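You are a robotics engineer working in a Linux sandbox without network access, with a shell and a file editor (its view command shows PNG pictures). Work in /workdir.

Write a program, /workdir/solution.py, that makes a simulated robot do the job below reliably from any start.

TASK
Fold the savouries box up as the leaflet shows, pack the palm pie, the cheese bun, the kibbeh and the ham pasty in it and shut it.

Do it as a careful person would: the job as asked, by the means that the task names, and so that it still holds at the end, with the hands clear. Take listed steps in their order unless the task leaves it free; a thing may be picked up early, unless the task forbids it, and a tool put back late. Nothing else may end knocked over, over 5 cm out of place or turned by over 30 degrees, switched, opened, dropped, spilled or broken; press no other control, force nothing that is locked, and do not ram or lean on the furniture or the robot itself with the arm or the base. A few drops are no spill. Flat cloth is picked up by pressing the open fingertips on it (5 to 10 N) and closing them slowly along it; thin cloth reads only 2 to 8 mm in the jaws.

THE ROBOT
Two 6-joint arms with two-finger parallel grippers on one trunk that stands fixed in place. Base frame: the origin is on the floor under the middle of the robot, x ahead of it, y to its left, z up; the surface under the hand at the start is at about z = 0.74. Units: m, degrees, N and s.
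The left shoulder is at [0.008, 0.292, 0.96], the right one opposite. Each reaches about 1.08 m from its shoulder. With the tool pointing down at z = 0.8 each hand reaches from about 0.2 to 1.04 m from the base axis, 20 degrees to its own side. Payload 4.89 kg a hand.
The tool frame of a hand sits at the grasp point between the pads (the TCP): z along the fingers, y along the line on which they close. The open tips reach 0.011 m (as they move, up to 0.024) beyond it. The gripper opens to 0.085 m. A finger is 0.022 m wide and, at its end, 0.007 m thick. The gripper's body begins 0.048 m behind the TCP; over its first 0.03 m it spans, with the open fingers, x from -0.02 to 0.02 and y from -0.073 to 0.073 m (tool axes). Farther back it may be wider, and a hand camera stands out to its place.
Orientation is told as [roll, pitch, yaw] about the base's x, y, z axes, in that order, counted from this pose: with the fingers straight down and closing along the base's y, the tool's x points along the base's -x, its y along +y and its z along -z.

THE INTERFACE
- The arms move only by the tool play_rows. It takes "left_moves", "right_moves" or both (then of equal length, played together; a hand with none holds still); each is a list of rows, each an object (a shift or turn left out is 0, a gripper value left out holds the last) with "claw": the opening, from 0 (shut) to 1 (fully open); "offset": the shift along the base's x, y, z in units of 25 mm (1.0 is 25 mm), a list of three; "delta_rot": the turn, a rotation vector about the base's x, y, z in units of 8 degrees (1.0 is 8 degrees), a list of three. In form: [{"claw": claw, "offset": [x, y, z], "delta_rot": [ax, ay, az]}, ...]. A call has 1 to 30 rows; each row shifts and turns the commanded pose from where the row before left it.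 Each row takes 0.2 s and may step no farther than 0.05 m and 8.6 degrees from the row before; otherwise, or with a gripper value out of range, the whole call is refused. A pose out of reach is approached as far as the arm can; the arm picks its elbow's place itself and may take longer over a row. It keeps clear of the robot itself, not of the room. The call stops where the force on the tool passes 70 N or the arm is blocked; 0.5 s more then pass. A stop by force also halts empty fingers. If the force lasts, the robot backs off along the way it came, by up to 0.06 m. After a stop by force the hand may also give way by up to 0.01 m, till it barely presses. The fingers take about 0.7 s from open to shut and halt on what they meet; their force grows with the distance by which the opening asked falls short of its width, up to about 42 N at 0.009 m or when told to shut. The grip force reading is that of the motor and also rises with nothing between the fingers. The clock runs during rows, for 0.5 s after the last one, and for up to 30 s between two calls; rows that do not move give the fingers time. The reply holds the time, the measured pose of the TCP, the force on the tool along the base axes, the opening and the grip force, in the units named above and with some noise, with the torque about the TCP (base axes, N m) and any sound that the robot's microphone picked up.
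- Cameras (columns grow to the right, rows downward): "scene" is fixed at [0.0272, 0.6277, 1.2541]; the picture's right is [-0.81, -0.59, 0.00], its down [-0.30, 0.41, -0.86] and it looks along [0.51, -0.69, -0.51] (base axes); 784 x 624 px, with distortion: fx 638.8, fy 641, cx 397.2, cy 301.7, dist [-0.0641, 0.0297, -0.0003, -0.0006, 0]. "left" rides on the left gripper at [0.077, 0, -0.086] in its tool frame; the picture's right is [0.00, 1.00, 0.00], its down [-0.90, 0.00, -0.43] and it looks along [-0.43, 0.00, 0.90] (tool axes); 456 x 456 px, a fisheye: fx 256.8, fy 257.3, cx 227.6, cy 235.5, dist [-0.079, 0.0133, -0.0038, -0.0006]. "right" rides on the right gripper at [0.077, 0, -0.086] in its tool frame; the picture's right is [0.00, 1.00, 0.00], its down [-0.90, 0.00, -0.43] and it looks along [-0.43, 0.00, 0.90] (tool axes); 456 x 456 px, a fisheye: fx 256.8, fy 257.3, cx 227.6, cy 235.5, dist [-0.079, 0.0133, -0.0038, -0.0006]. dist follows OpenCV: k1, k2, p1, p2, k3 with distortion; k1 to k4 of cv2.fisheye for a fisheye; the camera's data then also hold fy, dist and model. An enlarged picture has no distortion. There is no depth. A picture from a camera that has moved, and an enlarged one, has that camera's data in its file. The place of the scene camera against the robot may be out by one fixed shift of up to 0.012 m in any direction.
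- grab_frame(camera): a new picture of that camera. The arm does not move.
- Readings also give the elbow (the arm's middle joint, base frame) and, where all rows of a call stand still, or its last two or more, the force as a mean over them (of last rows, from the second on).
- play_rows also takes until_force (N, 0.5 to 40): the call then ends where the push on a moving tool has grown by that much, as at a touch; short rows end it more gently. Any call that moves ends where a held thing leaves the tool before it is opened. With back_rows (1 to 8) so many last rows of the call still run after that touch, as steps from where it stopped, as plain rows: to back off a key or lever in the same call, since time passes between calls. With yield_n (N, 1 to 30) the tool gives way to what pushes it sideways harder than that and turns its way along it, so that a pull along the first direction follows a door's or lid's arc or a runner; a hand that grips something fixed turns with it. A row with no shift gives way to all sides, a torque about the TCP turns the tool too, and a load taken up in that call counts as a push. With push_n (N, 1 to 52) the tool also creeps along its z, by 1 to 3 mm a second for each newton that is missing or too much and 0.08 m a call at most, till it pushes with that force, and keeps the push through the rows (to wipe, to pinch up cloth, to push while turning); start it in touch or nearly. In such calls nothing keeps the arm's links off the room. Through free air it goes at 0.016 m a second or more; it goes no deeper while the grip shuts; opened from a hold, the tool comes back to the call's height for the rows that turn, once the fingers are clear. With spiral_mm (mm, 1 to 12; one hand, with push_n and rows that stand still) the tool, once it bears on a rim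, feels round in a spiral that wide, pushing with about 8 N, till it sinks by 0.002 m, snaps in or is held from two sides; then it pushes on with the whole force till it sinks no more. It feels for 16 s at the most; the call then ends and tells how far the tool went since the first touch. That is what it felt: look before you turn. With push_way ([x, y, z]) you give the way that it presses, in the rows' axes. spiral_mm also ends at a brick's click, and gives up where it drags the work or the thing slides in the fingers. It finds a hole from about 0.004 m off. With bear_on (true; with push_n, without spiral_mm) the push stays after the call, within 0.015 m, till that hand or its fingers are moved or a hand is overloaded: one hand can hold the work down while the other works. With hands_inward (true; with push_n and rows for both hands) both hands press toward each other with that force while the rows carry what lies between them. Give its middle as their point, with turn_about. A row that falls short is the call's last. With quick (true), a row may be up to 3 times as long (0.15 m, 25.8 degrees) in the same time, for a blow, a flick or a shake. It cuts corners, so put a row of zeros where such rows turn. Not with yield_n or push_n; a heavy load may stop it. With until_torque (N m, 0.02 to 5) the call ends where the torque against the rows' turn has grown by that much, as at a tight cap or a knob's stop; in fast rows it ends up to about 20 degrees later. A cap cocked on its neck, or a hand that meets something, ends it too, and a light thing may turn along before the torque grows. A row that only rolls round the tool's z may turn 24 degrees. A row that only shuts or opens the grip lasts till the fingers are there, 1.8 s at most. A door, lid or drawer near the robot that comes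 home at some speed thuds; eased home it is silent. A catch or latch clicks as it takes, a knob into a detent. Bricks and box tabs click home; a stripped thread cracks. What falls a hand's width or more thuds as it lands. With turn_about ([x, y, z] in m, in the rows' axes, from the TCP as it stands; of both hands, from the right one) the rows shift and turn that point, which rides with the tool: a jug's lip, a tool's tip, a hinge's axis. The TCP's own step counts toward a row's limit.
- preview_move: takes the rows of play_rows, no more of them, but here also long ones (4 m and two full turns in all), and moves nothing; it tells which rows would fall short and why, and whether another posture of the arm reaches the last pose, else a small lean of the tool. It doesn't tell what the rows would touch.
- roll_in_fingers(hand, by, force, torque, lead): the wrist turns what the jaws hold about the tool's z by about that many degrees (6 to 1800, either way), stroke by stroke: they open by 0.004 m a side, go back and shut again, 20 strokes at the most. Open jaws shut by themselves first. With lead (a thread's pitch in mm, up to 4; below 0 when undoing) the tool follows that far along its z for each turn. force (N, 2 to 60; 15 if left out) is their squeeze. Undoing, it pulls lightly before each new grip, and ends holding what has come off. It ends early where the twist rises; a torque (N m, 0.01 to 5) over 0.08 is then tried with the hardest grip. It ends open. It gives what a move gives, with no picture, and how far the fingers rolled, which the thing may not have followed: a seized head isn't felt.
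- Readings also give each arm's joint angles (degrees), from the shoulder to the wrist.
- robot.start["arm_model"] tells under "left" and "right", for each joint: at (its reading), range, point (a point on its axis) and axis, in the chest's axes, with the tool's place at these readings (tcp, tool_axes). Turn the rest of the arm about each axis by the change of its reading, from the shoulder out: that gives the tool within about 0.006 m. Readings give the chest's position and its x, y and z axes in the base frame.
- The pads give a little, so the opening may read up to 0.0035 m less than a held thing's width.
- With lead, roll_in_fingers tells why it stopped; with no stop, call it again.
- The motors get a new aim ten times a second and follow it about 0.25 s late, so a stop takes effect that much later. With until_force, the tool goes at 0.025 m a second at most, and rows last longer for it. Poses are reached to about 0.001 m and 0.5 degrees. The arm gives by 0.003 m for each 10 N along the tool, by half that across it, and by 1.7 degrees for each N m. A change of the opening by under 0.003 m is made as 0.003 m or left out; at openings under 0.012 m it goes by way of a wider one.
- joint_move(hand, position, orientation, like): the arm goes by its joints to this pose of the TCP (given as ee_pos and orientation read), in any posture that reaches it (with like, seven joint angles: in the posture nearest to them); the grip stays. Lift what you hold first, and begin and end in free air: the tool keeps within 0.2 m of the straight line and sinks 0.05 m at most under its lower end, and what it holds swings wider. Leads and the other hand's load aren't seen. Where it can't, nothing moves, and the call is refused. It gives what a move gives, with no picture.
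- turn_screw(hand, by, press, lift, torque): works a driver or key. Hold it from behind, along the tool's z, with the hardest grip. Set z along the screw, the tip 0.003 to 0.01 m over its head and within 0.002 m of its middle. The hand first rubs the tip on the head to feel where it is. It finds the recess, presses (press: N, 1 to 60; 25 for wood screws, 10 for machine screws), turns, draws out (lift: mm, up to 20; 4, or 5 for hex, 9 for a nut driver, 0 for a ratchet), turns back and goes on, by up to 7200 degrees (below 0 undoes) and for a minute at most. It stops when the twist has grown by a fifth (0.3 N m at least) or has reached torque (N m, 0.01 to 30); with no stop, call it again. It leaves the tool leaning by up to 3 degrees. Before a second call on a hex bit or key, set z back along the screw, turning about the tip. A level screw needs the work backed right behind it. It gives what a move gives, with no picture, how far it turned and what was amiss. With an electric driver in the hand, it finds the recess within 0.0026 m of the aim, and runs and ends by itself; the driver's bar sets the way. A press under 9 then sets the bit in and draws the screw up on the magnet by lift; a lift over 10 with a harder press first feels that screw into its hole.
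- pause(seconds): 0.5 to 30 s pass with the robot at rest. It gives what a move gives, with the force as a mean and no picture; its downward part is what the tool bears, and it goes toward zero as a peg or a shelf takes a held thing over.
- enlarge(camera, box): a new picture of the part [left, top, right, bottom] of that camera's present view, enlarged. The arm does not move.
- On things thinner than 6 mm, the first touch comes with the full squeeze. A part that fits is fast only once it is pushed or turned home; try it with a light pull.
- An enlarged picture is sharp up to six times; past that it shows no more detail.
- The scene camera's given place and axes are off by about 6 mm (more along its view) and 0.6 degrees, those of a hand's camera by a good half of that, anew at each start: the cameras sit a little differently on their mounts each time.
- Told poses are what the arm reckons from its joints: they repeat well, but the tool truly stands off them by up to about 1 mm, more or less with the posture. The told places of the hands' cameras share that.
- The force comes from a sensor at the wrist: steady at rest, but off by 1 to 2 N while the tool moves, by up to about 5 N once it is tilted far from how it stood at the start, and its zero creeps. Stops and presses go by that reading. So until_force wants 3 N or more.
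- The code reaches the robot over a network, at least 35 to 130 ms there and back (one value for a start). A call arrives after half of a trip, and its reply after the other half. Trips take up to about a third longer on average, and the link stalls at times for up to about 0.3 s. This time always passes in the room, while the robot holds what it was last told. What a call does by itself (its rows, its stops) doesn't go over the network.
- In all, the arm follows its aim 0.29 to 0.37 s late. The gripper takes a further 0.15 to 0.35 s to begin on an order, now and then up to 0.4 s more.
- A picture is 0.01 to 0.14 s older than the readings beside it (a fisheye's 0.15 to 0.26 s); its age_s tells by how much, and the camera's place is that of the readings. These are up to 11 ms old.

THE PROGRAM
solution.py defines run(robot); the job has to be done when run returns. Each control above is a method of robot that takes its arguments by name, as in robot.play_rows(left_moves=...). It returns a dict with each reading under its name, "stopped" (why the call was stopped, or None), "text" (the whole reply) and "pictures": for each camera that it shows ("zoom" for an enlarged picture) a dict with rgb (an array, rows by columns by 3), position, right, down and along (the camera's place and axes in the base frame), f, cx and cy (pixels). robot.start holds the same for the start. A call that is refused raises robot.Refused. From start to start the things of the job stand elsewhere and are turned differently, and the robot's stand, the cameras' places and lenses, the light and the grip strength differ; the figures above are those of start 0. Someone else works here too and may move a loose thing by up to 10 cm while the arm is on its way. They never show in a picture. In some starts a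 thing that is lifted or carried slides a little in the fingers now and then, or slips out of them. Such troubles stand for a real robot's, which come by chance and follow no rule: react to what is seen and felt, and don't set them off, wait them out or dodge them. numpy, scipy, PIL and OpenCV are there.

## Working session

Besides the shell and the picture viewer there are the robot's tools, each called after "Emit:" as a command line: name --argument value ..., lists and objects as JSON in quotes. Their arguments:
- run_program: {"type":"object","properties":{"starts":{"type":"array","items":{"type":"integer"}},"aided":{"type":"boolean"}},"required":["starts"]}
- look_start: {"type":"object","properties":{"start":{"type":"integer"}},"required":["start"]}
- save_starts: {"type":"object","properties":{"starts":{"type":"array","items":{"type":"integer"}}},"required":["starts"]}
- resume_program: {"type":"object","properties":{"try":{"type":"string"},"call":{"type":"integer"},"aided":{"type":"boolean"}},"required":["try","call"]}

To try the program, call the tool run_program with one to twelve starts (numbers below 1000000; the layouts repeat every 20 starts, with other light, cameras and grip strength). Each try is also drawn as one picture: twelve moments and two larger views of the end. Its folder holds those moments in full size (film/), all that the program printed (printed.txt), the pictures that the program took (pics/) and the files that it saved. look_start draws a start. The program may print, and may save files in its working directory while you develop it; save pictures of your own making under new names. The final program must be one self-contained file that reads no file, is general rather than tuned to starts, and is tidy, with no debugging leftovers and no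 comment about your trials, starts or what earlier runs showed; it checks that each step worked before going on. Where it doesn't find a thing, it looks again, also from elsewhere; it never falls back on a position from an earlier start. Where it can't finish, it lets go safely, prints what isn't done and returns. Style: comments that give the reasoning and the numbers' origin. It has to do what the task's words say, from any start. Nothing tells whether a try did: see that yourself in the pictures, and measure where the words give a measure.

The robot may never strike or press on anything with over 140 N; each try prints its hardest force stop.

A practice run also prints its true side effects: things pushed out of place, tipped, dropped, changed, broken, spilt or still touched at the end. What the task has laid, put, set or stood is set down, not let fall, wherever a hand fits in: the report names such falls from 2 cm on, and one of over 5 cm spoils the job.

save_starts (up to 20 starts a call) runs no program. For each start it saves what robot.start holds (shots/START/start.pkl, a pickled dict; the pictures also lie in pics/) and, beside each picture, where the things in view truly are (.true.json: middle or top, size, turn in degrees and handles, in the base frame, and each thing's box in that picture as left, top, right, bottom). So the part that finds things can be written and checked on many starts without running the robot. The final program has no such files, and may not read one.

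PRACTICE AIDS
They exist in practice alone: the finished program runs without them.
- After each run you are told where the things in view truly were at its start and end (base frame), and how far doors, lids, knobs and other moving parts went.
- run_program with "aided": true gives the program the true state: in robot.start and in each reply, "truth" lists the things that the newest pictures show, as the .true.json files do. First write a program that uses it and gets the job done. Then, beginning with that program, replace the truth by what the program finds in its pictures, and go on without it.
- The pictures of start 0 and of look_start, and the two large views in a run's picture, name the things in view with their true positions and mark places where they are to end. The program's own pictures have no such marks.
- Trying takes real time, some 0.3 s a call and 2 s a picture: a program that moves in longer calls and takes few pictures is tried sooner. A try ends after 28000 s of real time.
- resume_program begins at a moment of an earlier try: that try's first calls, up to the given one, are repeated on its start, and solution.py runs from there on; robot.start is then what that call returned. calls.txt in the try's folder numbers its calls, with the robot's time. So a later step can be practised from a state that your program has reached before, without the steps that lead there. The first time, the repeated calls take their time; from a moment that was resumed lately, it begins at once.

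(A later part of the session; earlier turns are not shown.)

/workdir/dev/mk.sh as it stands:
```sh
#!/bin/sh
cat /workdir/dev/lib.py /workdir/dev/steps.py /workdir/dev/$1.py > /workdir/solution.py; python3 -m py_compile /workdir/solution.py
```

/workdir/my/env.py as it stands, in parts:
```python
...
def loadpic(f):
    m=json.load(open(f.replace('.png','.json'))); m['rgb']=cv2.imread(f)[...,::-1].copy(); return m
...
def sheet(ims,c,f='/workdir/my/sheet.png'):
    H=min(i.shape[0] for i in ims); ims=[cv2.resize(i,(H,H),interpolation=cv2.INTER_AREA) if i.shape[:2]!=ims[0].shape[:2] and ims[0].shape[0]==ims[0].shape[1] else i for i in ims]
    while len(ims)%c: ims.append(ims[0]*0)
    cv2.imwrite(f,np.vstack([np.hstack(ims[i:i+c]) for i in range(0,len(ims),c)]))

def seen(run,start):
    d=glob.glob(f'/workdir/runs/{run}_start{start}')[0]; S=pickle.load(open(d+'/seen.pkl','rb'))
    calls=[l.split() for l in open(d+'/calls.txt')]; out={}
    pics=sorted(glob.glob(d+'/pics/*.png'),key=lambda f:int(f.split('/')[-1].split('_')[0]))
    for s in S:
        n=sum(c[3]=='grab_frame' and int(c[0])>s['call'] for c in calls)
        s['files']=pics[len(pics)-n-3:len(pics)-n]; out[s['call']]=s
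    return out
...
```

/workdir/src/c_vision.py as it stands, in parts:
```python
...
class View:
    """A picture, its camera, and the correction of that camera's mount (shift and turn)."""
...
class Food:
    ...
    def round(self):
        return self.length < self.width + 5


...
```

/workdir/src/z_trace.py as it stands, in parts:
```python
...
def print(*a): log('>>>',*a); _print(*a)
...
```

```bash
cd /workdir && cat src/z_trace* dv.py lg mk.sh my/env.py my/ed.py; W=220 ./lg 047 18
```

```text
# ---- development only
import pickle, base64, sys, time, traceback
from scipy.spatial import cKDTree
np.set_printoptions(precision=1,suppress=True,linewidth=200)
_L=open('log.txt','w')
def log(*a): _L.write(' '.join(str(x) for x in a)+'\n'); _L.flush()
_print=print
def print(*a): log('>>>',*a); _print(*a)
_N={'front wall':'front wall','wall top':'wall top','inner wall':'inner wall','back wall':'back wall','lid':'lid','flap':'lid flap'}
for _sx,_n in ((-1,'left'),(1,'right')):
    _N['side',_sx]=_n+' side'; _N['wing',_sx]=_n+' lid wing'; _N['ear',_sx,-1]=_n+' front ear'; _N['ear',_sx,1]=_n+' back ear'
_ab=lambda n:''.join(w[0] for w in n.split()).upper() if ' ' in n else n
_f=lambda v,n=1:'('+' '.join(f'{x:.{n}f}' for x in v)+')'
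def _cloud(w):
    t=tip_depth(w); h=w/2; P=[]
    def box(x0,x1,y0,y1,z0,z1):
        g=np.meshgrid(*[np.linspace(a,b,2+int((b-a)/12)) for a,b in ((x0,x1),(y0,y1),(z0,z1))]); P.append(np.stack([a.ravel() for a in g],1))
    for b in [(-55,-30,-15,15,-128,-85),(66,100,-15,15,-122,-86),(38,66,-8,8,-132,-108),(-20,20,-42,42,-100,-52)]: box(*b)
    for s in (1,-1):
        n=len(P); box(-11,11,h,h+7,t-38,t); box(-8,8,h+7,h+14,t-42,t-6); box(-14,14,h,h+32,t-58,t-44)
        e=63+w*0.15
        for f in np.linspace(0,1,6): P.append(np.array([[x,(h+32)*(1-f)+e*f,(t-52)*(1-f)+(-72-w*0.3)*f] for x in (-12,12)]))
        for q in P[n:]: q[:,1]*=s
    a,z=np.meshgrid(np.arange(0,6.28,0.4),np.arange(-290,-99,20)); P.append(np.stack([39*np.cos(a).ravel(),39*np.sin(a).ravel(),z.ravel()],1))
    return np.vstack(P)
class _Spy:
    def __init__(s,robot): s._r=robot; s.T={}; s.fresh=set(); s.calls=_FROM[0] if _FROM else 0; s.shown={}; s.Refused=robot.Refused; s.start=robot.start; s.clock=0; s.note(robot.start)
    def note(s,r):
        s.fresh=set(); s.clock=r.get('clock',s.clock)
        for t in r.get('truth') or []:
            n=t['name'].replace('savouries box ',''); s.T[n]=t; s.fresh.add(n)
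    def __getattr__(s,n):
        f=getattr(s._r,n)
        def call(**k):
            s.calls+=1; r=f(**k); s.note(r)
            if n in('play_rows','pause'):
                for l in r['text'].split('\n'):
                    if not l.startswith(('clock','left_','right_','chest','left joints allow','right joints allow','stops so far')) and 'changed by as much' not in l and l.strip() and n!='pause' or 'heard' in l: log('   !',s.calls,l[:170])
            return r
        return call
    def truebox(s):
        PIV={'right side':(81.6,0),'left side':(-81.6,0),'front wall':(0,-81.6),'back wall':(0,81.6)}
        FLAT={'lid':(0,134.8),'lid flap':(0,288),'right lid wing':(77,211.6),'left lid wing':(-77,211.6),'inner wall':(0,-141.5)}
        if 'savouries box' not in s.T: return None
        b=s.T['savouries box']; A=[(0,0)]; P=[b['centre'][:2]]
        for n,q in PIV.items():
            if n in s.fresh: A.append(q); P.append(s.T[n]['pivot'][:2])
        for n,q in FLAT.items():
            if n in s.fresh and s.T[n]['pivot'][2]<0.7425: A.append(q); P.append(s.T[n]['pivot'][:2])
        A=np.array(A,float)@[1,1j]; P=np.array(P)@[1000,1000j]
        r=np.vdot(A-A.mean(),P-P.mean())+3000*np.exp(1j*np.radians(b['yaw'])); r/=abs(r); c=P.mean()-r*A.mean()
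        return Box(c.real,c.imag,np.degrees(np.angle(r)),{k:(s.T[n]['now']+s.T['inner wall']['now'])/2 if k=='wall top' and 'inner wall' in s.T else s.T[n]['now'] for k,n in _N.items() if n in s.T and k!='inner wall'})
    def angles(s):
        return ' '.join(f"{_ab(n)}={t['now']:.0f}" for n,t in sorted(s.T.items()) if 'now' in t and n in s.fresh and abs(t['now']-s.shown.get(n,0))>1.9 and not s.shown.update({n:t['now']}))
_J=[]
def _where():
    out=[]; f=sys._getframe(2)
    while f and f.f_code.co_name not in('work','_work','run'):
        if f.f_code.co_name not in('move','_move','<lambda>','_see','do','_do'): out.append(f'{f.f_code.co_name}:{f.f_lineno}' if not out else f.f_code.co_name)
        f=f.f_back
    return '<'.join(out[:2])
_amove=Arms.move
def _move(s,ways,frame,**k):
    job=_J[0]; spy=s.robot; tag=_where()
    P={h:s.path(h,ways.get(h) or [Way()],frame) for h in HANDS}; n=max(map(len,P.values())); worst=(99,0)
    for i in range(0,n,2):
        Q=[P[h][min(i,len(P[h])-1)] for h in HANDS]
        if np.linalg.norm(Q[0][0]-Q[1][0])<300:
            C=[_cloud(s.opening(h) if q[2] is None else q[2])@q[1].T+q[0] for h,q in zip(HANDS,Q)]
            worst=min(worst,(cKDTree(C[0]).query(C[1],distance_upper_bound=30)[0].min(),i))
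    try: return _amove(s,ways,frame,**k)
    finally:
        b=job.box or WORLD; t=spy.truebox(); o=''
        for h in HANDS:
            F=s.force(h,b)
            if h in ways or np.linalg.norm(F)>6: o+=f" {h[0].upper()}"+_f(s.tip(h,b),0)+(f"F"+_f(F,0) if np.linalg.norm(F)>3 else '')+f"w{s.opening(h):.0f}"+(f"g{s.squeeze(h):.1f}" if s.squeeze(h)>0.4 else '')
        if t and job.box:
            d=b.to_box(t.origin)
            if max(abs(d[0]),abs(d[1]),abs(wrap(t.yaw-b.yaw))*2)>2: o+=' |box'+_f([d[0],d[1],wrap(t.yaw-b.yaw)])
            if spy.T['savouries box']['tilt']: o+=f" tilt {spy.T['savouries box']['tilt']}"
        log(f"#{spy.calls} {spy.clock:.0f}s {tag}{o}",spy.angles(),f'HANDS {worst[0]:.0f}@{worst[1]}/{n}' if worst[0]<14 else '')
Arms.move=_move
_fit=fit_box; _F=[]
def fit_box(box,views,*a,**k):
    fit=_fit(box,views,*a,**k); _F.append((fit,share_on_bare(fit.box,views[1:]))); return fit
_jsee=Job.see; _SEEN=[]
def _see(s,*a,**k):
    del _F[:]; t0=time.process_time(); before=s.box; ok=False
    try: r=_jsee(s,*a,**k); ok=True; return r
    finally:
        t=s.robot.truebox(); o=''
        if t:
            d=t.to_box(s.box.origin); o='err'+_f([d[0],d[1],wrap(s.box.yaw-t.yaw)])+' '+' '.join(f"{_ab(_N[n])}={s.bend(n):.0f}/{v:.0f}" for n,v in t.bend.items() if abs(s.bend(n)-v)>3.5 and n not in s.firm)
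        else: o=_f([s.box.x,s.box.y,s.box.yaw])+' '+' '.join(f"{_ab(_N[n])}={v:.0f}" for n,v in s.box.bend.items() if abs(before.bend.get(n,0)-v)>3)
        log(f"  see#{s.robot.calls}",'' if ok else 'FAILED',' '.join(f"[e{f.edges} d{max(f.doubt['x'],f.doubt['y']):.1f} b{b:.3f}]" for f,b in _F[1::2]),o,f'{time.process_time()-t0:.1f}s',s.robot.angles())
        _SEEN.append(dict(call=s.robot.calls,before=_plain(before),args=a,after=_plain(s.box),true=_plain(t),firm=set(s.firm),mounts=s.mounts,room=_room(s.room)))
        pickle.dump(_SEEN,open('seen.pkl','wb'))
Job.see=_see
_ff=find_food
def find_food(view,food,foot,*a,**k):
    p=_ff(view,food,foot,*a,**k); spy=_J[0].robot; t=spy.T.get(food.name); o=''
    if p and t: o='err'+_f([*(p.origin[:2]-np.array(t['centre'][:2])*1000),0 if food.round else wrap(2*(p.yaw-t['yaw']))/2])
    if t: o+=' true in box'+_f(_J[0].box.to_box(np.array(t['centre'])*1000),0)+f" tilt {t['tilt']}"
    log(f"  food#{spy.calls}",food.name,f'foot {foot}',_f([p.x,p.y,p.yaw],0) if p else None,o); return p
_plain=lambda b:b and (b.x,b.y,b.yaw,dict(b.bend))
_room=lambda r:(r.edges,_plain(r.tray),_plain(r.leaflet))
def _state(j): return dict(box=_plain(j.box),hands=j.hands,firm=set(j.firm),holding=j.holding and _HOLDS.index(j.holding),mounts=j.mounts,room=_room(j.room),aims=dict(j.arms.aims),widths=dict(j.arms.widths))
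def _restore(j,d):
    j.box=Box(*d['box']); j.hands=d['hands']; j.firm=set(d['firm']); j.holding=None if d['holding'] is None else _HOLDS[d['holding']]; j.mounts=d['mounts']
    j.room.edges=d['room'][0]; j.room.tray=Box(*d['room'][1]); j.room.leaflet=Box(*d['room'][2]); j.arms.aims=dict(d['aims']); j.arms.widths=dict(d['widths'])
_STATES={}; _HOLDS=[*SIDE_HOLDS.values(),BACK_HOLD,LID_HOLD,BASE_HOLD]
_jinit=Job.__init__
def _init(s,robot): _jinit(s,robot); _J[:]=[s]
Job.__init__=_init
_jsurvey=Job.survey
def _survey(s):
    if _FROM: _restore(s,_FROM[2])
    else: _jsurvey(s)
    _STATES['first']=_state(s); t=s.robot.truebox()
    log('survey',_f([s.box.x,s.box.y,s.box.yaw]),s.hands,'err'+_f([*t.to_box(s.box.origin)[:2],wrap(s.box.yaw-t.yaw)]) if t else '')
Job.survey=_survey
_jwork=Job.work
def _work(s,steps):
    total=len(steps)
    for i,st in enumerate(steps):
        def _do(i=i,do=st.do,name=st.name):
            if i==_STOP: log('STOP'); raise SystemExit

            do(); _STATES[s.robot.calls]=(i+1,_state(s)); pickle.dump(_STATES,open('states.pkl','wb'))
            log(f'== DONE {i} {name} at call {s.robot.calls}, {s.robot.clock:.0f}s')
        st.do=_do
    if _FROM: _restore(s,_FROM[1][1]); del steps[:_FROM[1][0]]
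    _jwork(s,steps)
Job.work=_work
_jback=Job.back_off
def _back(s):
    _jback(s)
    if s.attempt>=_TRIES: log('GIVE UP'); raise SystemExit
Job.back_off=_back
_bp=best_place
def best_place(room,box,needs):
    t0=time.process_time(); g=_bp(room,box,needs); m=[round(n.margin(room,g,vec(g.x,g.y,g.yaw)[None])[0]) for n in needs[:-4]]; log('  plan',_f([box.x,box.y,box.yaw],0),'->',_f([g.x,g.y,g.yaw],0),m,f'{time.process_time()-t0:.1f}s'); return g
_run=run
def run(robot):
    global _FROM
    c=robot.start['clock']; _FROM=min(_FROMS,key=lambda f:abs(f[3]-c)) if c>1 else None
    try: _run(_Spy(robot))
    except SystemExit: pass
    except Exception: log(traceback.format_exc()); raise
#!/usr/bin/env python3
"""dv.py [from=RUN:CALL] [stop=N] [tries=N]: development build"""
import sys,glob,pickle,base64,subprocess
o=dict(a.split('=') for a in sys.argv[1:])
s=''.join(open(f).read() for f in sorted(glob.glob('/workdir/src/[a-z]_*.py')))
F=[]
for x in filter(None,o.get('from','').split(',')):
    r,k,c=x.split(':'); d=glob.glob(f'/workdir/runs/{r}*start{k}')[0]; S=pickle.load(open(d+'/states.pkl','rb'))
    S[int(c)][1]['box'][3].pop('inner wall',None)
    F.append((int(c),S[int(c)],S['first'],[float(l.split()[1]) for l in open(d+'/calls.txt') if l.split()[0]==c][0]))
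fr=f"pickle.loads(base64.b64decode({base64.b64encode(pickle.dumps(F))!r}))"
s+=f"\n_FROMS={fr}\n_STOP={o.get('stop',99)}\n_TRIES={o.get('tries',9)}\n"
open('/workdir/solution.py','w').write(s); compile(s,'solution.py','exec')
#!/bin/sh
# lg RUN START [from-line-regex]
grep -v 'stops so far' /workdir/runs/$1_start$2*/log.txt | sed -n "/${3:-.}/,\$p" | sed 's/(the readings are from.*//; s/ g3[0-9]\.[0-9]//; s/w0g3[0-9]\.[0-9]/w0/g' | cut -c1-${W:-190}
#!/bin/sh
cd /workdir; : > solution.py; for n in "$@"; do cat src/$n*.py >> solution.py; done; python3 -m py_compile solution.py
import sys,pickle,time,glob,json,os
exec(''.join(open(f).read() for f in sorted(glob.glob('/workdir/src/[a-y]_*.py')) if 'tmp' not in f))
sys.path.insert(0,'/workdir/my'); from lay import things
np.set_printoptions(precision=1,suppress=True,linewidth=200)
def loadpic(f):
    m=json.load(open(f.replace('.png','.json'))); m['rgb']=cv2.imread(f)[...,::-1].copy(); return m
def loadviews(d,mounts=None,sel=slice(None)):
    mounts=mounts if mounts is not None else {c:np.zeros(6) for c in MOUNT_ERROR}
    return [View(f.split('_')[-1][:-4],loadpic(f),mounts[f.split('_')[-1][:-4]]) for f in sorted(glob.glob(d+'/pics/*.png'))[sel]]
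def overlay(v,box,k=1.5,reach=3):
    im=cv2.resize(np.uint8(v.rgb[...,::-1]),None,fx=k,fy=k,interpolation=cv2.INTER_CUBIC)
    for r in box.faces()[1::2]: cv2.polylines(im,[np.int32((v.project(r)+.5)*k*8-4)],True,(255,120,0),1,cv2.LINE_AA,3)
    for p in find_edges(v,box,reach)[2]: cv2.circle(im,tuple(np.int32((p+.5)*k*8-4).tolist()),8,(0,0,255),-1,cv2.LINE_AA,3)
    return im
def sheet(ims,c,f='/workdir/my/sheet.png'):
    H=min(i.shape[0] for i in ims); ims=[cv2.resize(i,(H,H),interpolation=cv2.INTER_AREA) if i.shape[:2]!=ims[0].shape[:2] and ims[0].shape[0]==ims[0].shape[1] else i for i in ims]
    while len(ims)%c: ims.append(ims[0]*0)
    cv2.imwrite(f,np.vstack([np.hstack(ims[i:i+c]) for i in range(0,len(ims),c)]))

def seen(run,start):
    d=glob.glob(f'/workdir/runs/{run}_start{start}')[0]; S=pickle.load(open(d+'/seen.pkl','rb'))
    calls=[l.split() for l in open(d+'/calls.txt')]; out={}
    pics=sorted(glob.glob(d+'/pics/*.png'),key=lambda f:int(f.split('/')[-1].split('_')[0]))
    for s in S:
        n=sum(c[3]=='grab_frame' and int(c[0])>s['call'] for c in calls)
        s['files']=pics[len(pics)-n-3:len(pics)-n]; out[s['call']]=s
    return out
def unpack(s):
    views=[View(f.split('_')[-1][:-4],loadpic(f),s['mounts'][f.split('_')[-1][:-4]]) for f in s['files']]
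    room=Room(); room.edges=s['room'][0]; room.tray=Box(*s['room'][1]); room.leaflet=Box(*s['room'][2])
    for k in('before','after','true'):
        if s[k] and 'inner wall' in s[k][3]: s[k][3]['wall top']=(s[k][3].pop('inner wall')+s[k][3].get('wall top',0))/2
    if s['args'] and 'inner wall' in s['args'][0]: e=s['args'][0]; e['wall top']=(e.pop('inner wall')+e['wall top'])/2
    return views,room,Box(*s['before']),Box(*s['after']),s['true'] and Box(*s['true'])
def crop(v,box,k=1.0,H=456):
    if v.camera!='scene': return overlay(v,box,1)
    c=v.project(box.to_world(vec(0,60,20))); im=overlay(v,box,1.9); x,y=np.clip(np.int32(c*1.9-H/2),0,[im.shape[1]-H,im.shape[0]-H]); return im[y:y+H,x:x+H]
def sub(p,*pairs):
    p='/workdir/src/'+__import__('glob').glob(p+'_*.py',root_dir='/workdir/src')[0]; s=open(p).read()
    for a,b in zip(pairs[::2],pairs[1::2]):
        assert s.count(a)==1,(p,a,s.count(a)); s=s.replace(a,b)
    open(p,'w').write(s)
def span(p,a,b,new):
    p='/workdir/src/'+__import__('glob').glob(p+'_*.py',root_dir='/workdir/src')[0]; s=open(p).read()
    i=s.index(a); j=s.index(b,i) if b else len(s); open(p,'w').write(s[:i]+new+s[j:])
survey (593.9 204.2 61.4) {-1: 'right', 1: 'left'} err(60.9 29.4 63.0)
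#238 441s let_go:1143<hold R(-2 164 101)w0g16.4 LBE=89 LLW=96 LS=89 LF=47 RBE=90 RLW=97 RS=89 WT=89 
#239 443s hold:1126<raise_lid L(-0 289 114)w85 R(0 0 128)w0g17.1 FW=90 IW=90 RFE=90 
  see#243  [e531 d0.2 b0.000] err(0.4 -0.2 -0.3)  0.4s 
#244 447s hold:1128<raise_lid R(0 0 5)F(-4 -3 15)w0g10.7 LFE=90 
#245 448s hold:1132<raise_lid R(0 0 5)F(-2 -1 28)w0g10.9  
#246 448s hold:1132<raise_lid R(0 0 5)F(-3 -2 34)w0g11.1  
  see#250  [e411 d0.2 b0.000] err(-0.0 0.1 -0.3)  0.4s 
#251 454s press_edge:1200<raise_lid L(-0 246 7)F(0 13 2)w86g1.4 R(0 -0 5)F(-3 -8 34)w0g11.3 LF=84 
#253 464s raise_lid:1292 L(0 259 190)w85 R(1 0 5)F(-3 -7 35)w0g11.3 LF=48 
  see#257  [e468 d0.2 b0.000] err(-0.0 0.1 -0.3) lid=14/33 0.8s BW=17
#261 487s raise_lid:1297 L(-1 271 170)w40 R(1 0 5)F(-2 -6 34)w0g11.4 BW=42 LF=45 
  see#265  [e279 d0.2 b0.000] err(0.1 -0.0 -0.0) BW=49/42 lid=11/26 0.9s lid=26
== DONE 8 raise the lid at call 265, 488s
#266 492s let_go:1143<pack R(-0 -0 101)w0g17.1  
#267 494s pack:1415 L(-1 261 179)w85 R(-1 -270 178)w85  
#268 497s find:1350<pick R(264 -300 138)w85  
  food#270 palm pie foot 3.0 (807 -82 81) err(1.1 1.1 0.0) true in box(281 -251 18) tilt 0
#271 501s pick:1392<pack R(282 -249 58)w65  
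  food#273 palm pie foot 4 (806 -82 83) err(-0.3 1.3 0.0) true in box(281 -251 18) tilt 0
#274 504s pick:1402<pack R(281 -249 11)w65  
#275 506s close_gently:1381<pick R(281 -249 8)w53  
#276 509s close_gently:1381<pick R(281 -249 8)w52  
   ! 277 stopped in row 7 (right hand): the held thing left the tool; the commanded pose is now the measured one
#278 512s close_gently:1381<pick R(281 -249 9)w50g13.8  
   ! 279 stopped in row 3 (right hand): the held thing left the tool; the commanded pose is now the measured one
#279 513s carry:1408<pack R(281 -250 42)w51  
>>> pack the palm pie: a move fell short (stopped in row 3 (right hand): the held thing left the tool; the commanded pose is now the measured one)
#280 517s back_off:1148<_back L(-0 260 182)w85 R(281 -250 171)w63  
#281 519s  L(0 260 179)w85 R(-1 -140 179)w85  
  see#285  [e429 d0.3 b0.000] err(0.1 -0.0 0.1) BW=50/42 lid=14/26 0.3s 
#286 522s pack:1415 L(1 260 179)w85 R(-1 -270 179)w85  
#287 525s find:1350<pick R(263 -301 139)w85  
  food#289 palm pie foot 3.0 (806 -82 81) err(0.8 1.2 0.0) true in box(280 -251 18) tilt 0
#290 529s pick:1392<pack R(281 -250 59)w65  
  food#292 palm pie foot 4 (804 -81 89) err(-0.7 1.6 0.0) true in box(280 -251 18) tilt 0
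#293 532s pick:1402<pack R(279 -249 12)w65  
#294 534s close_gently:1381<pick R(280 -249 9)w53g0.7  
#295 537s close_gently:1381<pick R(280 -249 9)w52  
#296 540s close_gently:1381<pick R(279 -249 9)w51g0.5  
#297 542s close_gently:1381<pick R(279 -250 10)w51g0.9  
#298 544s close_gently:1381<pick R(279 -250 10)w50g1.6  
#299 550s carry:1408<pack R(41 -34 72)w50g1.3  
#300 551s carry:1408<pack R(27 -23 73)w50g1.3  
  see#304  [e321 d0.2 b0.000] err(0.2 -0.2 0.0) BW=49/42 lid=15/26 0.4s 
  food#304 palm pie foot 64.5 (558 155 62) err(0.2 3.1 0.0) true in box(26 -24 81) tilt 0
#305 555s carry:1408<pack R(26 -24 12)w50g1.0  
#306 558s pack:1442 R(26 -24 122)w58  
  food#308 palm pie foot 3.0 (557 152 93) err(0.2 1.1 0.0) true in box(25 -25 17) tilt 0
== DONE 9 pack the palm pie at call 308, 559s
#309 562s pack:1415 L(0 260 179)w85 R(0 -270 180)w85  
#310 565s find:1350<pick R(264 -300 140)w85  
  food#312 cheese bun foot 3.0 (721 -89 72) err(-1.7 1.0 0.0) true in box(198 -260 18) tilt 0
#313 569s pick:1392<pack R(197 -259 60)w57  
  food#315 cheese bun foot 4 (721 -88 65) err(-2.1 1.5 0.0) true in box(198 -260 18) tilt 0
#316 572s pick:1402<pack R(197 -259 13)w57  
#317 574s close_gently:1381<pick R(197 -259 10)w45  
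#318 576s close_gently:1381<pick R(197 -259 10)w44g0.6  
#319 578s close_gently:1381<pick R(197 -259 10)w44g1.0  
   ! 320 stopped in row 7 (right hand): the held thing left the tool; the commanded pose is now the measured one
#321 582s close_gently:1381<pick R(196 -259 9)w43g1.3  
#322 584s close_gently:1381<pick R(196 -259 9)w42g1.2  
#323 587s close_gently:1381<pick R(196 -259 9)w41g2.3  
#324 593s carry:1408<pack R(34 19 72)w41g1.2  
#325 594s carry:1408<pack R(25 35 72)w41g1.1  
  see#329  [e322 d0.2 b0.001] err(0.4 -1.0 0.1) BW=48/42 lid=16/26 0.3s 
  food#329 cheese bun foot 64.5 None  true in box(24 34 81) tilt 0
>>> pack the cheese bun: the cheese bun is not in the hand
#330 598s back_off:1148<_back L(-0 261 182)w85 R(24 35 169)w53  
#331 601s  L(0 260 179)w85 R(0 -139 179)w85  
  see#335  [e437 d0.3 b0.000] err(-0.0 0.5 -0.1) BW=47/42 lid=18/26 0.3s 
#336 604s pack:1415 L(0 260 179)w85 R(1 -269 179)w85  
#337 608s find:1350<pick R(265 -301 140)w85  
  food#339 cheese bun foot 3.0 None  true in box(45 31 17) tilt 0
#340 612s find:1350<pick R(15 0 220)w85  
  food#342 cheese bun foot 3.0 (576 206 163) err(-2.4 -0.7 0.0) true in box(45 31 17) tilt 0
#343 616s pick:1392<pack R(43 31 59)w57  
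  food#345 cheese bun foot 3.0 (573 209 84) err(-4.7 1.8 0.0) true in box(45 31 17) tilt 0
#346 619s pick:1402<pack R(44 34 29)w59 |box(2.6 0.8 -0.3) tilt 11  
#347 621s close_gently:1381<pick R(41 33 10)w46 |box(5.1 5.5 -3.4) BW=36 lid=23 
#348 623s close_gently:1381<pick R(40 34 10)w44 |box(6.1 5.5 -3.4)  
#349 625s close_gently:1381<pick R(40 34 10)w44g0.9 |box(6.5 5.5 -3.6)  
   ! 350 stopped in row 7 (right hand): the held thing left the tool; the commanded pose is now the measured one
#351 629s close_gently:1381<pick R(40 34 9)F(-1 -1 3)w43g1.0 |box(6.7 5.5 -3.4)  
#352 631s close_gently:1381<pick R(40 33 8)w42g0.9 |box(7.5 5.6 -3.6)  
#353 634s close_gently:1381<pick R(40 33 7)w41g0.7 |box(8.5 5.6 -3.7)  
#354 636s close_gently:1381<pick R(40 33 8)w40g1.4 |box(9.5 5.4 -3.8)  
#355 640s close_gently:1381<pick R(40 33 8)w39g1.8 |box(9.5 5.4 -3.8)  
#356 641s carry:1408<pack R(40 33 71)w39g2.0 |box(9.4 5.4 -3.8)  
#357 642s carry:1408<pack R(26 35 71)w39g2.4 |box(9.5 5.4 -3.8)  
  see#361  [e329 d0.2 b0.000] err(-0.1 -0.9 -0.1) BW=41/36 lid=15/23 0.3s 
  food#361 cheese bun foot 64.5 None  true in box(15 35 81) tilt 0
>>> pack the cheese bun: the cheese bun is not in the hand
#362 647s back_off:1148<_back L(-27 254 182)w85 R(14 31 168)w51  
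GIVE UP
```

```bash
cd /workdir && ls runs/047_start18 | head -30; cat runs/047_start18/printed.txt | head -30; sed -n 270,282p runs/047_start18/calls.txt | cut -c1-250; ls runs/047_start18/pics | tail -40 | tr '\n' ' '
```

```text
calls.txt
film
film.png
log.txt
pics
printed.txt
seen.pkl
solution.py
states.pkl
pack the palm pie: a move fell short (stopped in row 3 (right hand): the held thing left the tool; the commanded pose is now the measured one)
pack the cheese bun: the cheese bun is not in the hand
pack the cheese bun: the cheese bun is not in the hand
270 498.5 s grab_frame
271 501.0 s play_rows
272 502.0 s pause
273 502.1 s grab_frame
274 503.9 s play_rows
275 506.3 s play_rows
276 508.8 s play_rows
277 511.4 s play_rows
278 512.3 s play_rows
279 513.3 s play_rows
280 516.7 s play_rows
281 519.0 s play_rows
282 520.1 s pause
327_right.json 327_right.png 330_right.json 330_right.png 341_scene.json 341_scene.png 342_left.json 342_left.png 343_right.json 343_right.png 347_right.json 347_right.png 351_right.json 351_right.png 354_right.json 354_right.png 367_scene.json 367_scene.png 368_left.json 368_left.png 369_right.json 369_right.png 373_scene.json 373_scene.png 374_left.json 374_left.png 375_right.json 375_right.png 379_right.json 379_right.png 382_right.json 382_right.png 385_right.json 385_right.png 400_scene.json 400_scene.png 401_left.json 401_left.png 402_right.json 402_right.png 
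```

```bash
cd /workdir && cat dev/e42.py 2>/dev/null | head -80; ls runs | tail -30; cat runs/042*/log.txt | cut -c1-170 | head -90
```

```text
034_start13
035_start13
036_start13
037_start13
038_start13
039_start13
040_start13
041_start19
041_start4
042_start13
042_start24
043_start11
043_start13
043_start18
043_start19
043_start4
043_start7
044_start0
044_start13
044_start18
044_start7
045_start0
045_start13
045_start18
045_start7
046_start0
046_start13
046_start18
046_start7
047_start18
palm pie 53.0 16:16.2/0.0 2:2.1/0.0 1:1.0/0.1 0:0.3/0.0 -1:-0.5/0.1 -2:-1.6/0.3 -3:-4.2/1.6 -4:-3.8/1.6 up:-3.8/1.4 dFz -2.5 z 0.787 [0.054, 0.053, 0.028]
cheese bun 45.0 16:18.3/2.0 2:1.6/0.0 1:0.5/0.0 0:-0.2/0.1 -1:-1.3/0.1 -2:-2.1/0.1 -3:-3.6/0.1 -4:-4.3/0.1 up:-4.3/0.0 dFz -0.3 z 0.758 [0.045, 0.045, 0.029]
kibbeh 33.0 16:15.8/0.0 2:1.8/0.1 1:0.7/0.1 0:-0.1/0.0 -1:-0.4/1.8 -2:-1.2/2.0 up:-1.2/1.8 dFz -1.0 z 0.788 [0.062, 0.033, 0.029]
ham pasty 37.0 16:15.5/0.1 2:1.5/0.1 1:0.7/0.1 0:-0.4/0.5 -1:-0.7/1.6 -2:-0.7/3.3 -3:-1.1/4.9 -4:-1.5/9.1 up:-1.5/9.5 dFz -1.8 z 0.785 [0.062, 0.037, 0.023]
   ! stopped in row 3 (right hand): the held thing left the tool; the commanded pose is now the measured one
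   ! stopped in row 3 (right hand): the held thing left the tool; the commanded pose is now the measured one
   ! stopped in row 3 (right hand): the held thing left the tool; the commanded pose is now the measured one
palm pie 53.0 16:16.2/0.1 2:2.3/0.0 1:1.0/0.0 0:0.2/0.1 -1:-0.6/0.3 -2:-1.3/0.6 -3:-1.9/2.6 -4:-3.4/0.7 up:-3.4/0.7 dFz -0.6 z 0.788 [0.054, 0.053, 0.028]
   ! stopped in row 3 (right hand): the held thing left the tool; the commanded pose is now the measured one
   ! stopped in row 1 (right hand): the held thing left the tool; the commanded pose is now the measured one
cheese bun 45.0 16:15.4/0.1 2:1.4/0.0 1:0.6/0.1 0:-0.2/0.1 -1:-0.9/0.6 -2:-1.5/1.0 -3:-2.6/1.1 -4:-3.4/6.2 up:-3.0/1.1 dFz -0.2 z 0.789 [0.045, 0.045, 0.029]
   ! stopped in row 3 (right hand): the held thing left the tool; the commanded pose is now the measured one
kibbeh 33.0 16:15.5/0.1 2:1.4/0.2 1:0.6/0.0 0:-0.1/0.3 -1:-0.5/0.8 -2:-0.5/1.4 up:-0.5/1.9 dFz -0.9 z 0.788 [0.062, 0.033, 0.029]
ham pasty 37.0 16:15.8/0.1 2:1.8/0.1 1:0.6/0.1 0:-0.1/0.1 -1:-0.1/1.3 -2:-0.5/3.1 -3:-1.1/5.1 -4:-1.1/5.1 -5:-1.5/8.3 -6:-1.5/11.7 up:-1.5/11.6 dFz -1.3 z 0.786 [0.062, 0
```

```bash
cd /workdir && cat > my/t9.py <<'E'
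exec(open('/workdir/my/env.py').read())
d='/workdir/runs/047_start18/pics/'
S=seen('047',18); m=S[329]['mounts']
ims=[]
for n in (327,330,343,347,354,369):
    v=View('right',loadpic(d+f'{n}_right.png'),m['right'])
    ims.append(np.uint8(v.rgb[...,::-1]))
sheet(ims,3)
E
python3 my/t9.py
```

```text
(no output)
```

View /workdir/my/sheet.png

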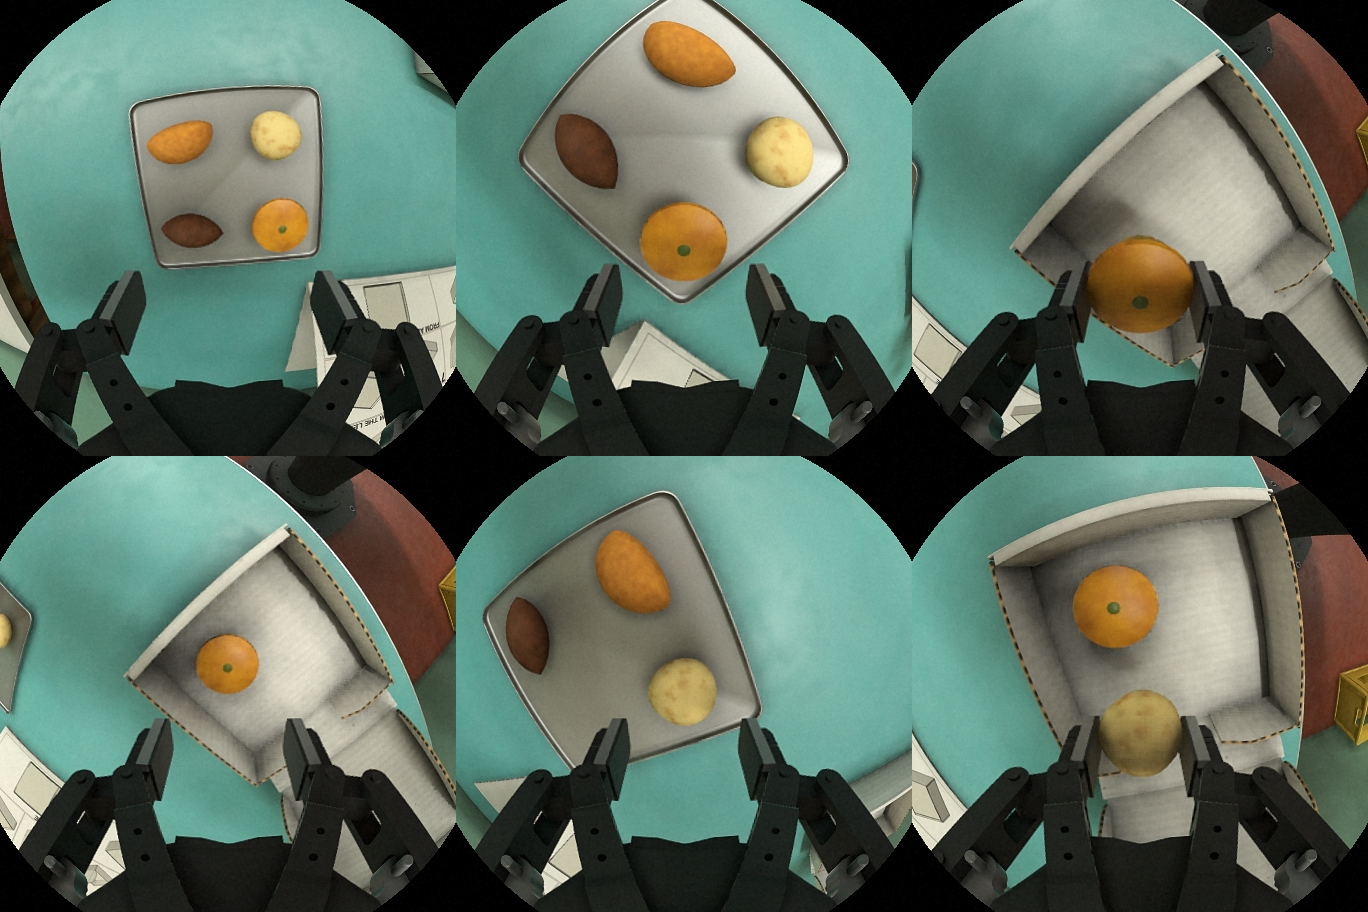

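```bash
cd /workdir && cat > my/t9.py <<'E'
exec(open('/workdir/my/env.py').read())
d='/workdir/runs/047_start18/pics/'
S=seen('047',18); m=S[329]['mounts']
def st(n,pts):
    v=View('right',loadpic(d+f'{n}_right.png'),m['right'])
    for name,(x,y),r in pts:
        k=np.hypot(*(np.mgrid[:456,:456]-np.array([y,x])[:,None,None]))<r
        print(n,name,*[np.round(np.percentile(a[k],[5,50,95]),2) for a in (v.teal,v.blue,v.light)])
np.set_printoptions(precision=2)
st(369,[('bun',(228,277),35),('pie',(204,150),35),('boxshade',(150,150),15),('floor',(430,180),12),('finger',(140,300),8)])
st(354,[('bun',(227,235),28),('kib',(72,180),16),('pasty',(177,115),24),('tray',(130,190),20)])
st(330,[('bun',(324,152),28),('kib',(130,150),22),('pasty',(232,55),22),('pie',(227,240),35),('tray',(230,140),30)])
st(343,[('pie',(228,285),40)])
E
python3 my/t9.py; cat my/lay.py | head -30; ls shots/0 shots/0/pics
```

```text
369 bun [-0.72 -0.6  -0.55] [-0.46 -0.42 -0.39] [0.55 0.81 1.05]
369 pie [-1.59 -1.38 -0.97] [-1.1  -0.86 -0.46] [0.64 0.86 1.02]
369 boxshade [-1.19  0.    0.05] [-0.65 -0.01  0.  ] [0.41 0.51 0.6 ]
369 floor [-1.2  -1.08 -0.97] [-0.17 -0.14 -0.11] [0.55 0.58 0.62]
369 finger [0.76 1.01 1.07] [-0.04 -0.02 -0.01] [0.43 0.88 0.91]
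354 bun [-0.68 -0.56 -0.52] [-0.47 -0.43 -0.41] [0.89 1.02 1.1 ]
354 kib [-1.18 -1.08 -0.94] [-0.35 -0.32 -0.25] [0.24 0.36 0.44]
354 pasty [-1.47 -1.4  -1.33] [-0.82 -0.78 -0.73] [0.66 0.77 0.84]
354 tray [-0.06 -0.03  0.01] [-0.1  -0.09 -0.08] [0.65 0.71 0.76]
330 bun [-0.72 -0.57 -0.48] [-0.45 -0.39 -0.35] [1.07 1.44 1.59]
330 kib [-1.23 -1.08 -0.97] [-0.34 -0.3  -0.24] [0.37 0.44 0.52]
330 pasty [-1.51 -1.41 -1.34] [-0.81 -0.77 -0.73] [0.74 0.99 1.11]
330 pie [-1.58 -1.49 -1.04] [-1.1  -0.95 -0.54] [0.71 0.81 1.08]
330 tray [0.   0.04 0.06] [-0.    0.01  0.02] [1.07 1.17 1.32]
343 pie [-1.6  -1.44 -0.91] [-1.08 -0.9  -0.49] [0.41 0.56 1.05]
import json,glob,numpy as np,cv2,pickle
def things(k):
    T={}
    for f in sorted(glob.glob(f'/workdir/shots/{k}/pics/*.true.json')):
        d=json.load(open(f))
        for t in (d if isinstance(d,list) else d.get('things',d)): T[t['name']]=t
    return T
half=[(76,-193.5),(79,-141),(82.5,-135),(82.5,-82),(85,-82),(85,-137),(123,-137),(133,-117),(135,-78),(135,78),(133,117),(123,137),(85,137),(85,82),(82.5,82),(82.5,135),(77,135),(77,140),(92,145),(110,163),(125,188),(125,262),(77,282),(77,288),(73,288),(63,333)]
OUT=np.array(half+[(-x,y) for x,y in half[::-1]])
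def R(a): a=np.radians(a); return np.array([[np.cos(a),-np.sin(a)],[np.sin(a),np.cos(a)]])
if __name__=='__main__':
    ims=[]; names=set()
    for k in range(20):
        T=things(k); im=np.full((400,380,3),255,np.uint8); names|={n for n in T if not n.startswith('savouries box ')}
        px=lambda P:np.int32(np.stack([190-(P[...,1]-100)*0.28,380-P[...,0]*0.3],-1))
        for v in range(-500,801,100): cv2.line(im,tuple(map(int,px(np.array([0,v])))),tuple(map(int,px(np.array([1200,v])))),(225,)*3 if v else (150,)*3)
        for v in range(0,1201,100): cv2.line(im,tuple(map(int,px(np.array([v,-600])))),tuple(map(int,px(np.array([v,800])))),(225,)*3 if v%500 else (150,)*3)
        b=T['savouries box']; cv2.polylines(im,[px(OUT@R(b['yaw']).T+np.array(b['centre'][:2])*1000)],True,(0,0,0))
        for n,t in T.items():
            if 'size' in t and n not in('savouries box','savouries box inside'):
                s=np.array(t['size'][:2])*500; cv2.polylines(im,[px((np.array([(1,1),(1,-1),(-1,-1),(-1,1)])*s)@R(t['yaw']).T+np.array(t['centre'][:2])*1000)],True,(200,0,0) if 'leaf' in n else (0,0,220))
        for y in (420,-420): cv2.circle(im,tuple(map(int,px(np.array([60,y])))),int(280*.29),(0,160,0))
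        cv2.putText(im,f"{k} ({b['centre'][0]:.2f},{b['centre'][1]:.2f}) {b['yaw']:.0f}",(4,14),0,0.5,(0,0,0)); ims.append(im)
    cv2.imwrite('/workdir/my/lay.png',np.vstack([np.hstack(ims[i:i+5]) for i in range(0,20,5)])); print(names)
shots/0:
pics
start.pkl

shots/0/pics:
000_left.json
000_left.png
000_left.true.json
000_right.json
000_right.png
000_right.true.json
000_scene.json
000_scene.png
000_scene.true.json
```

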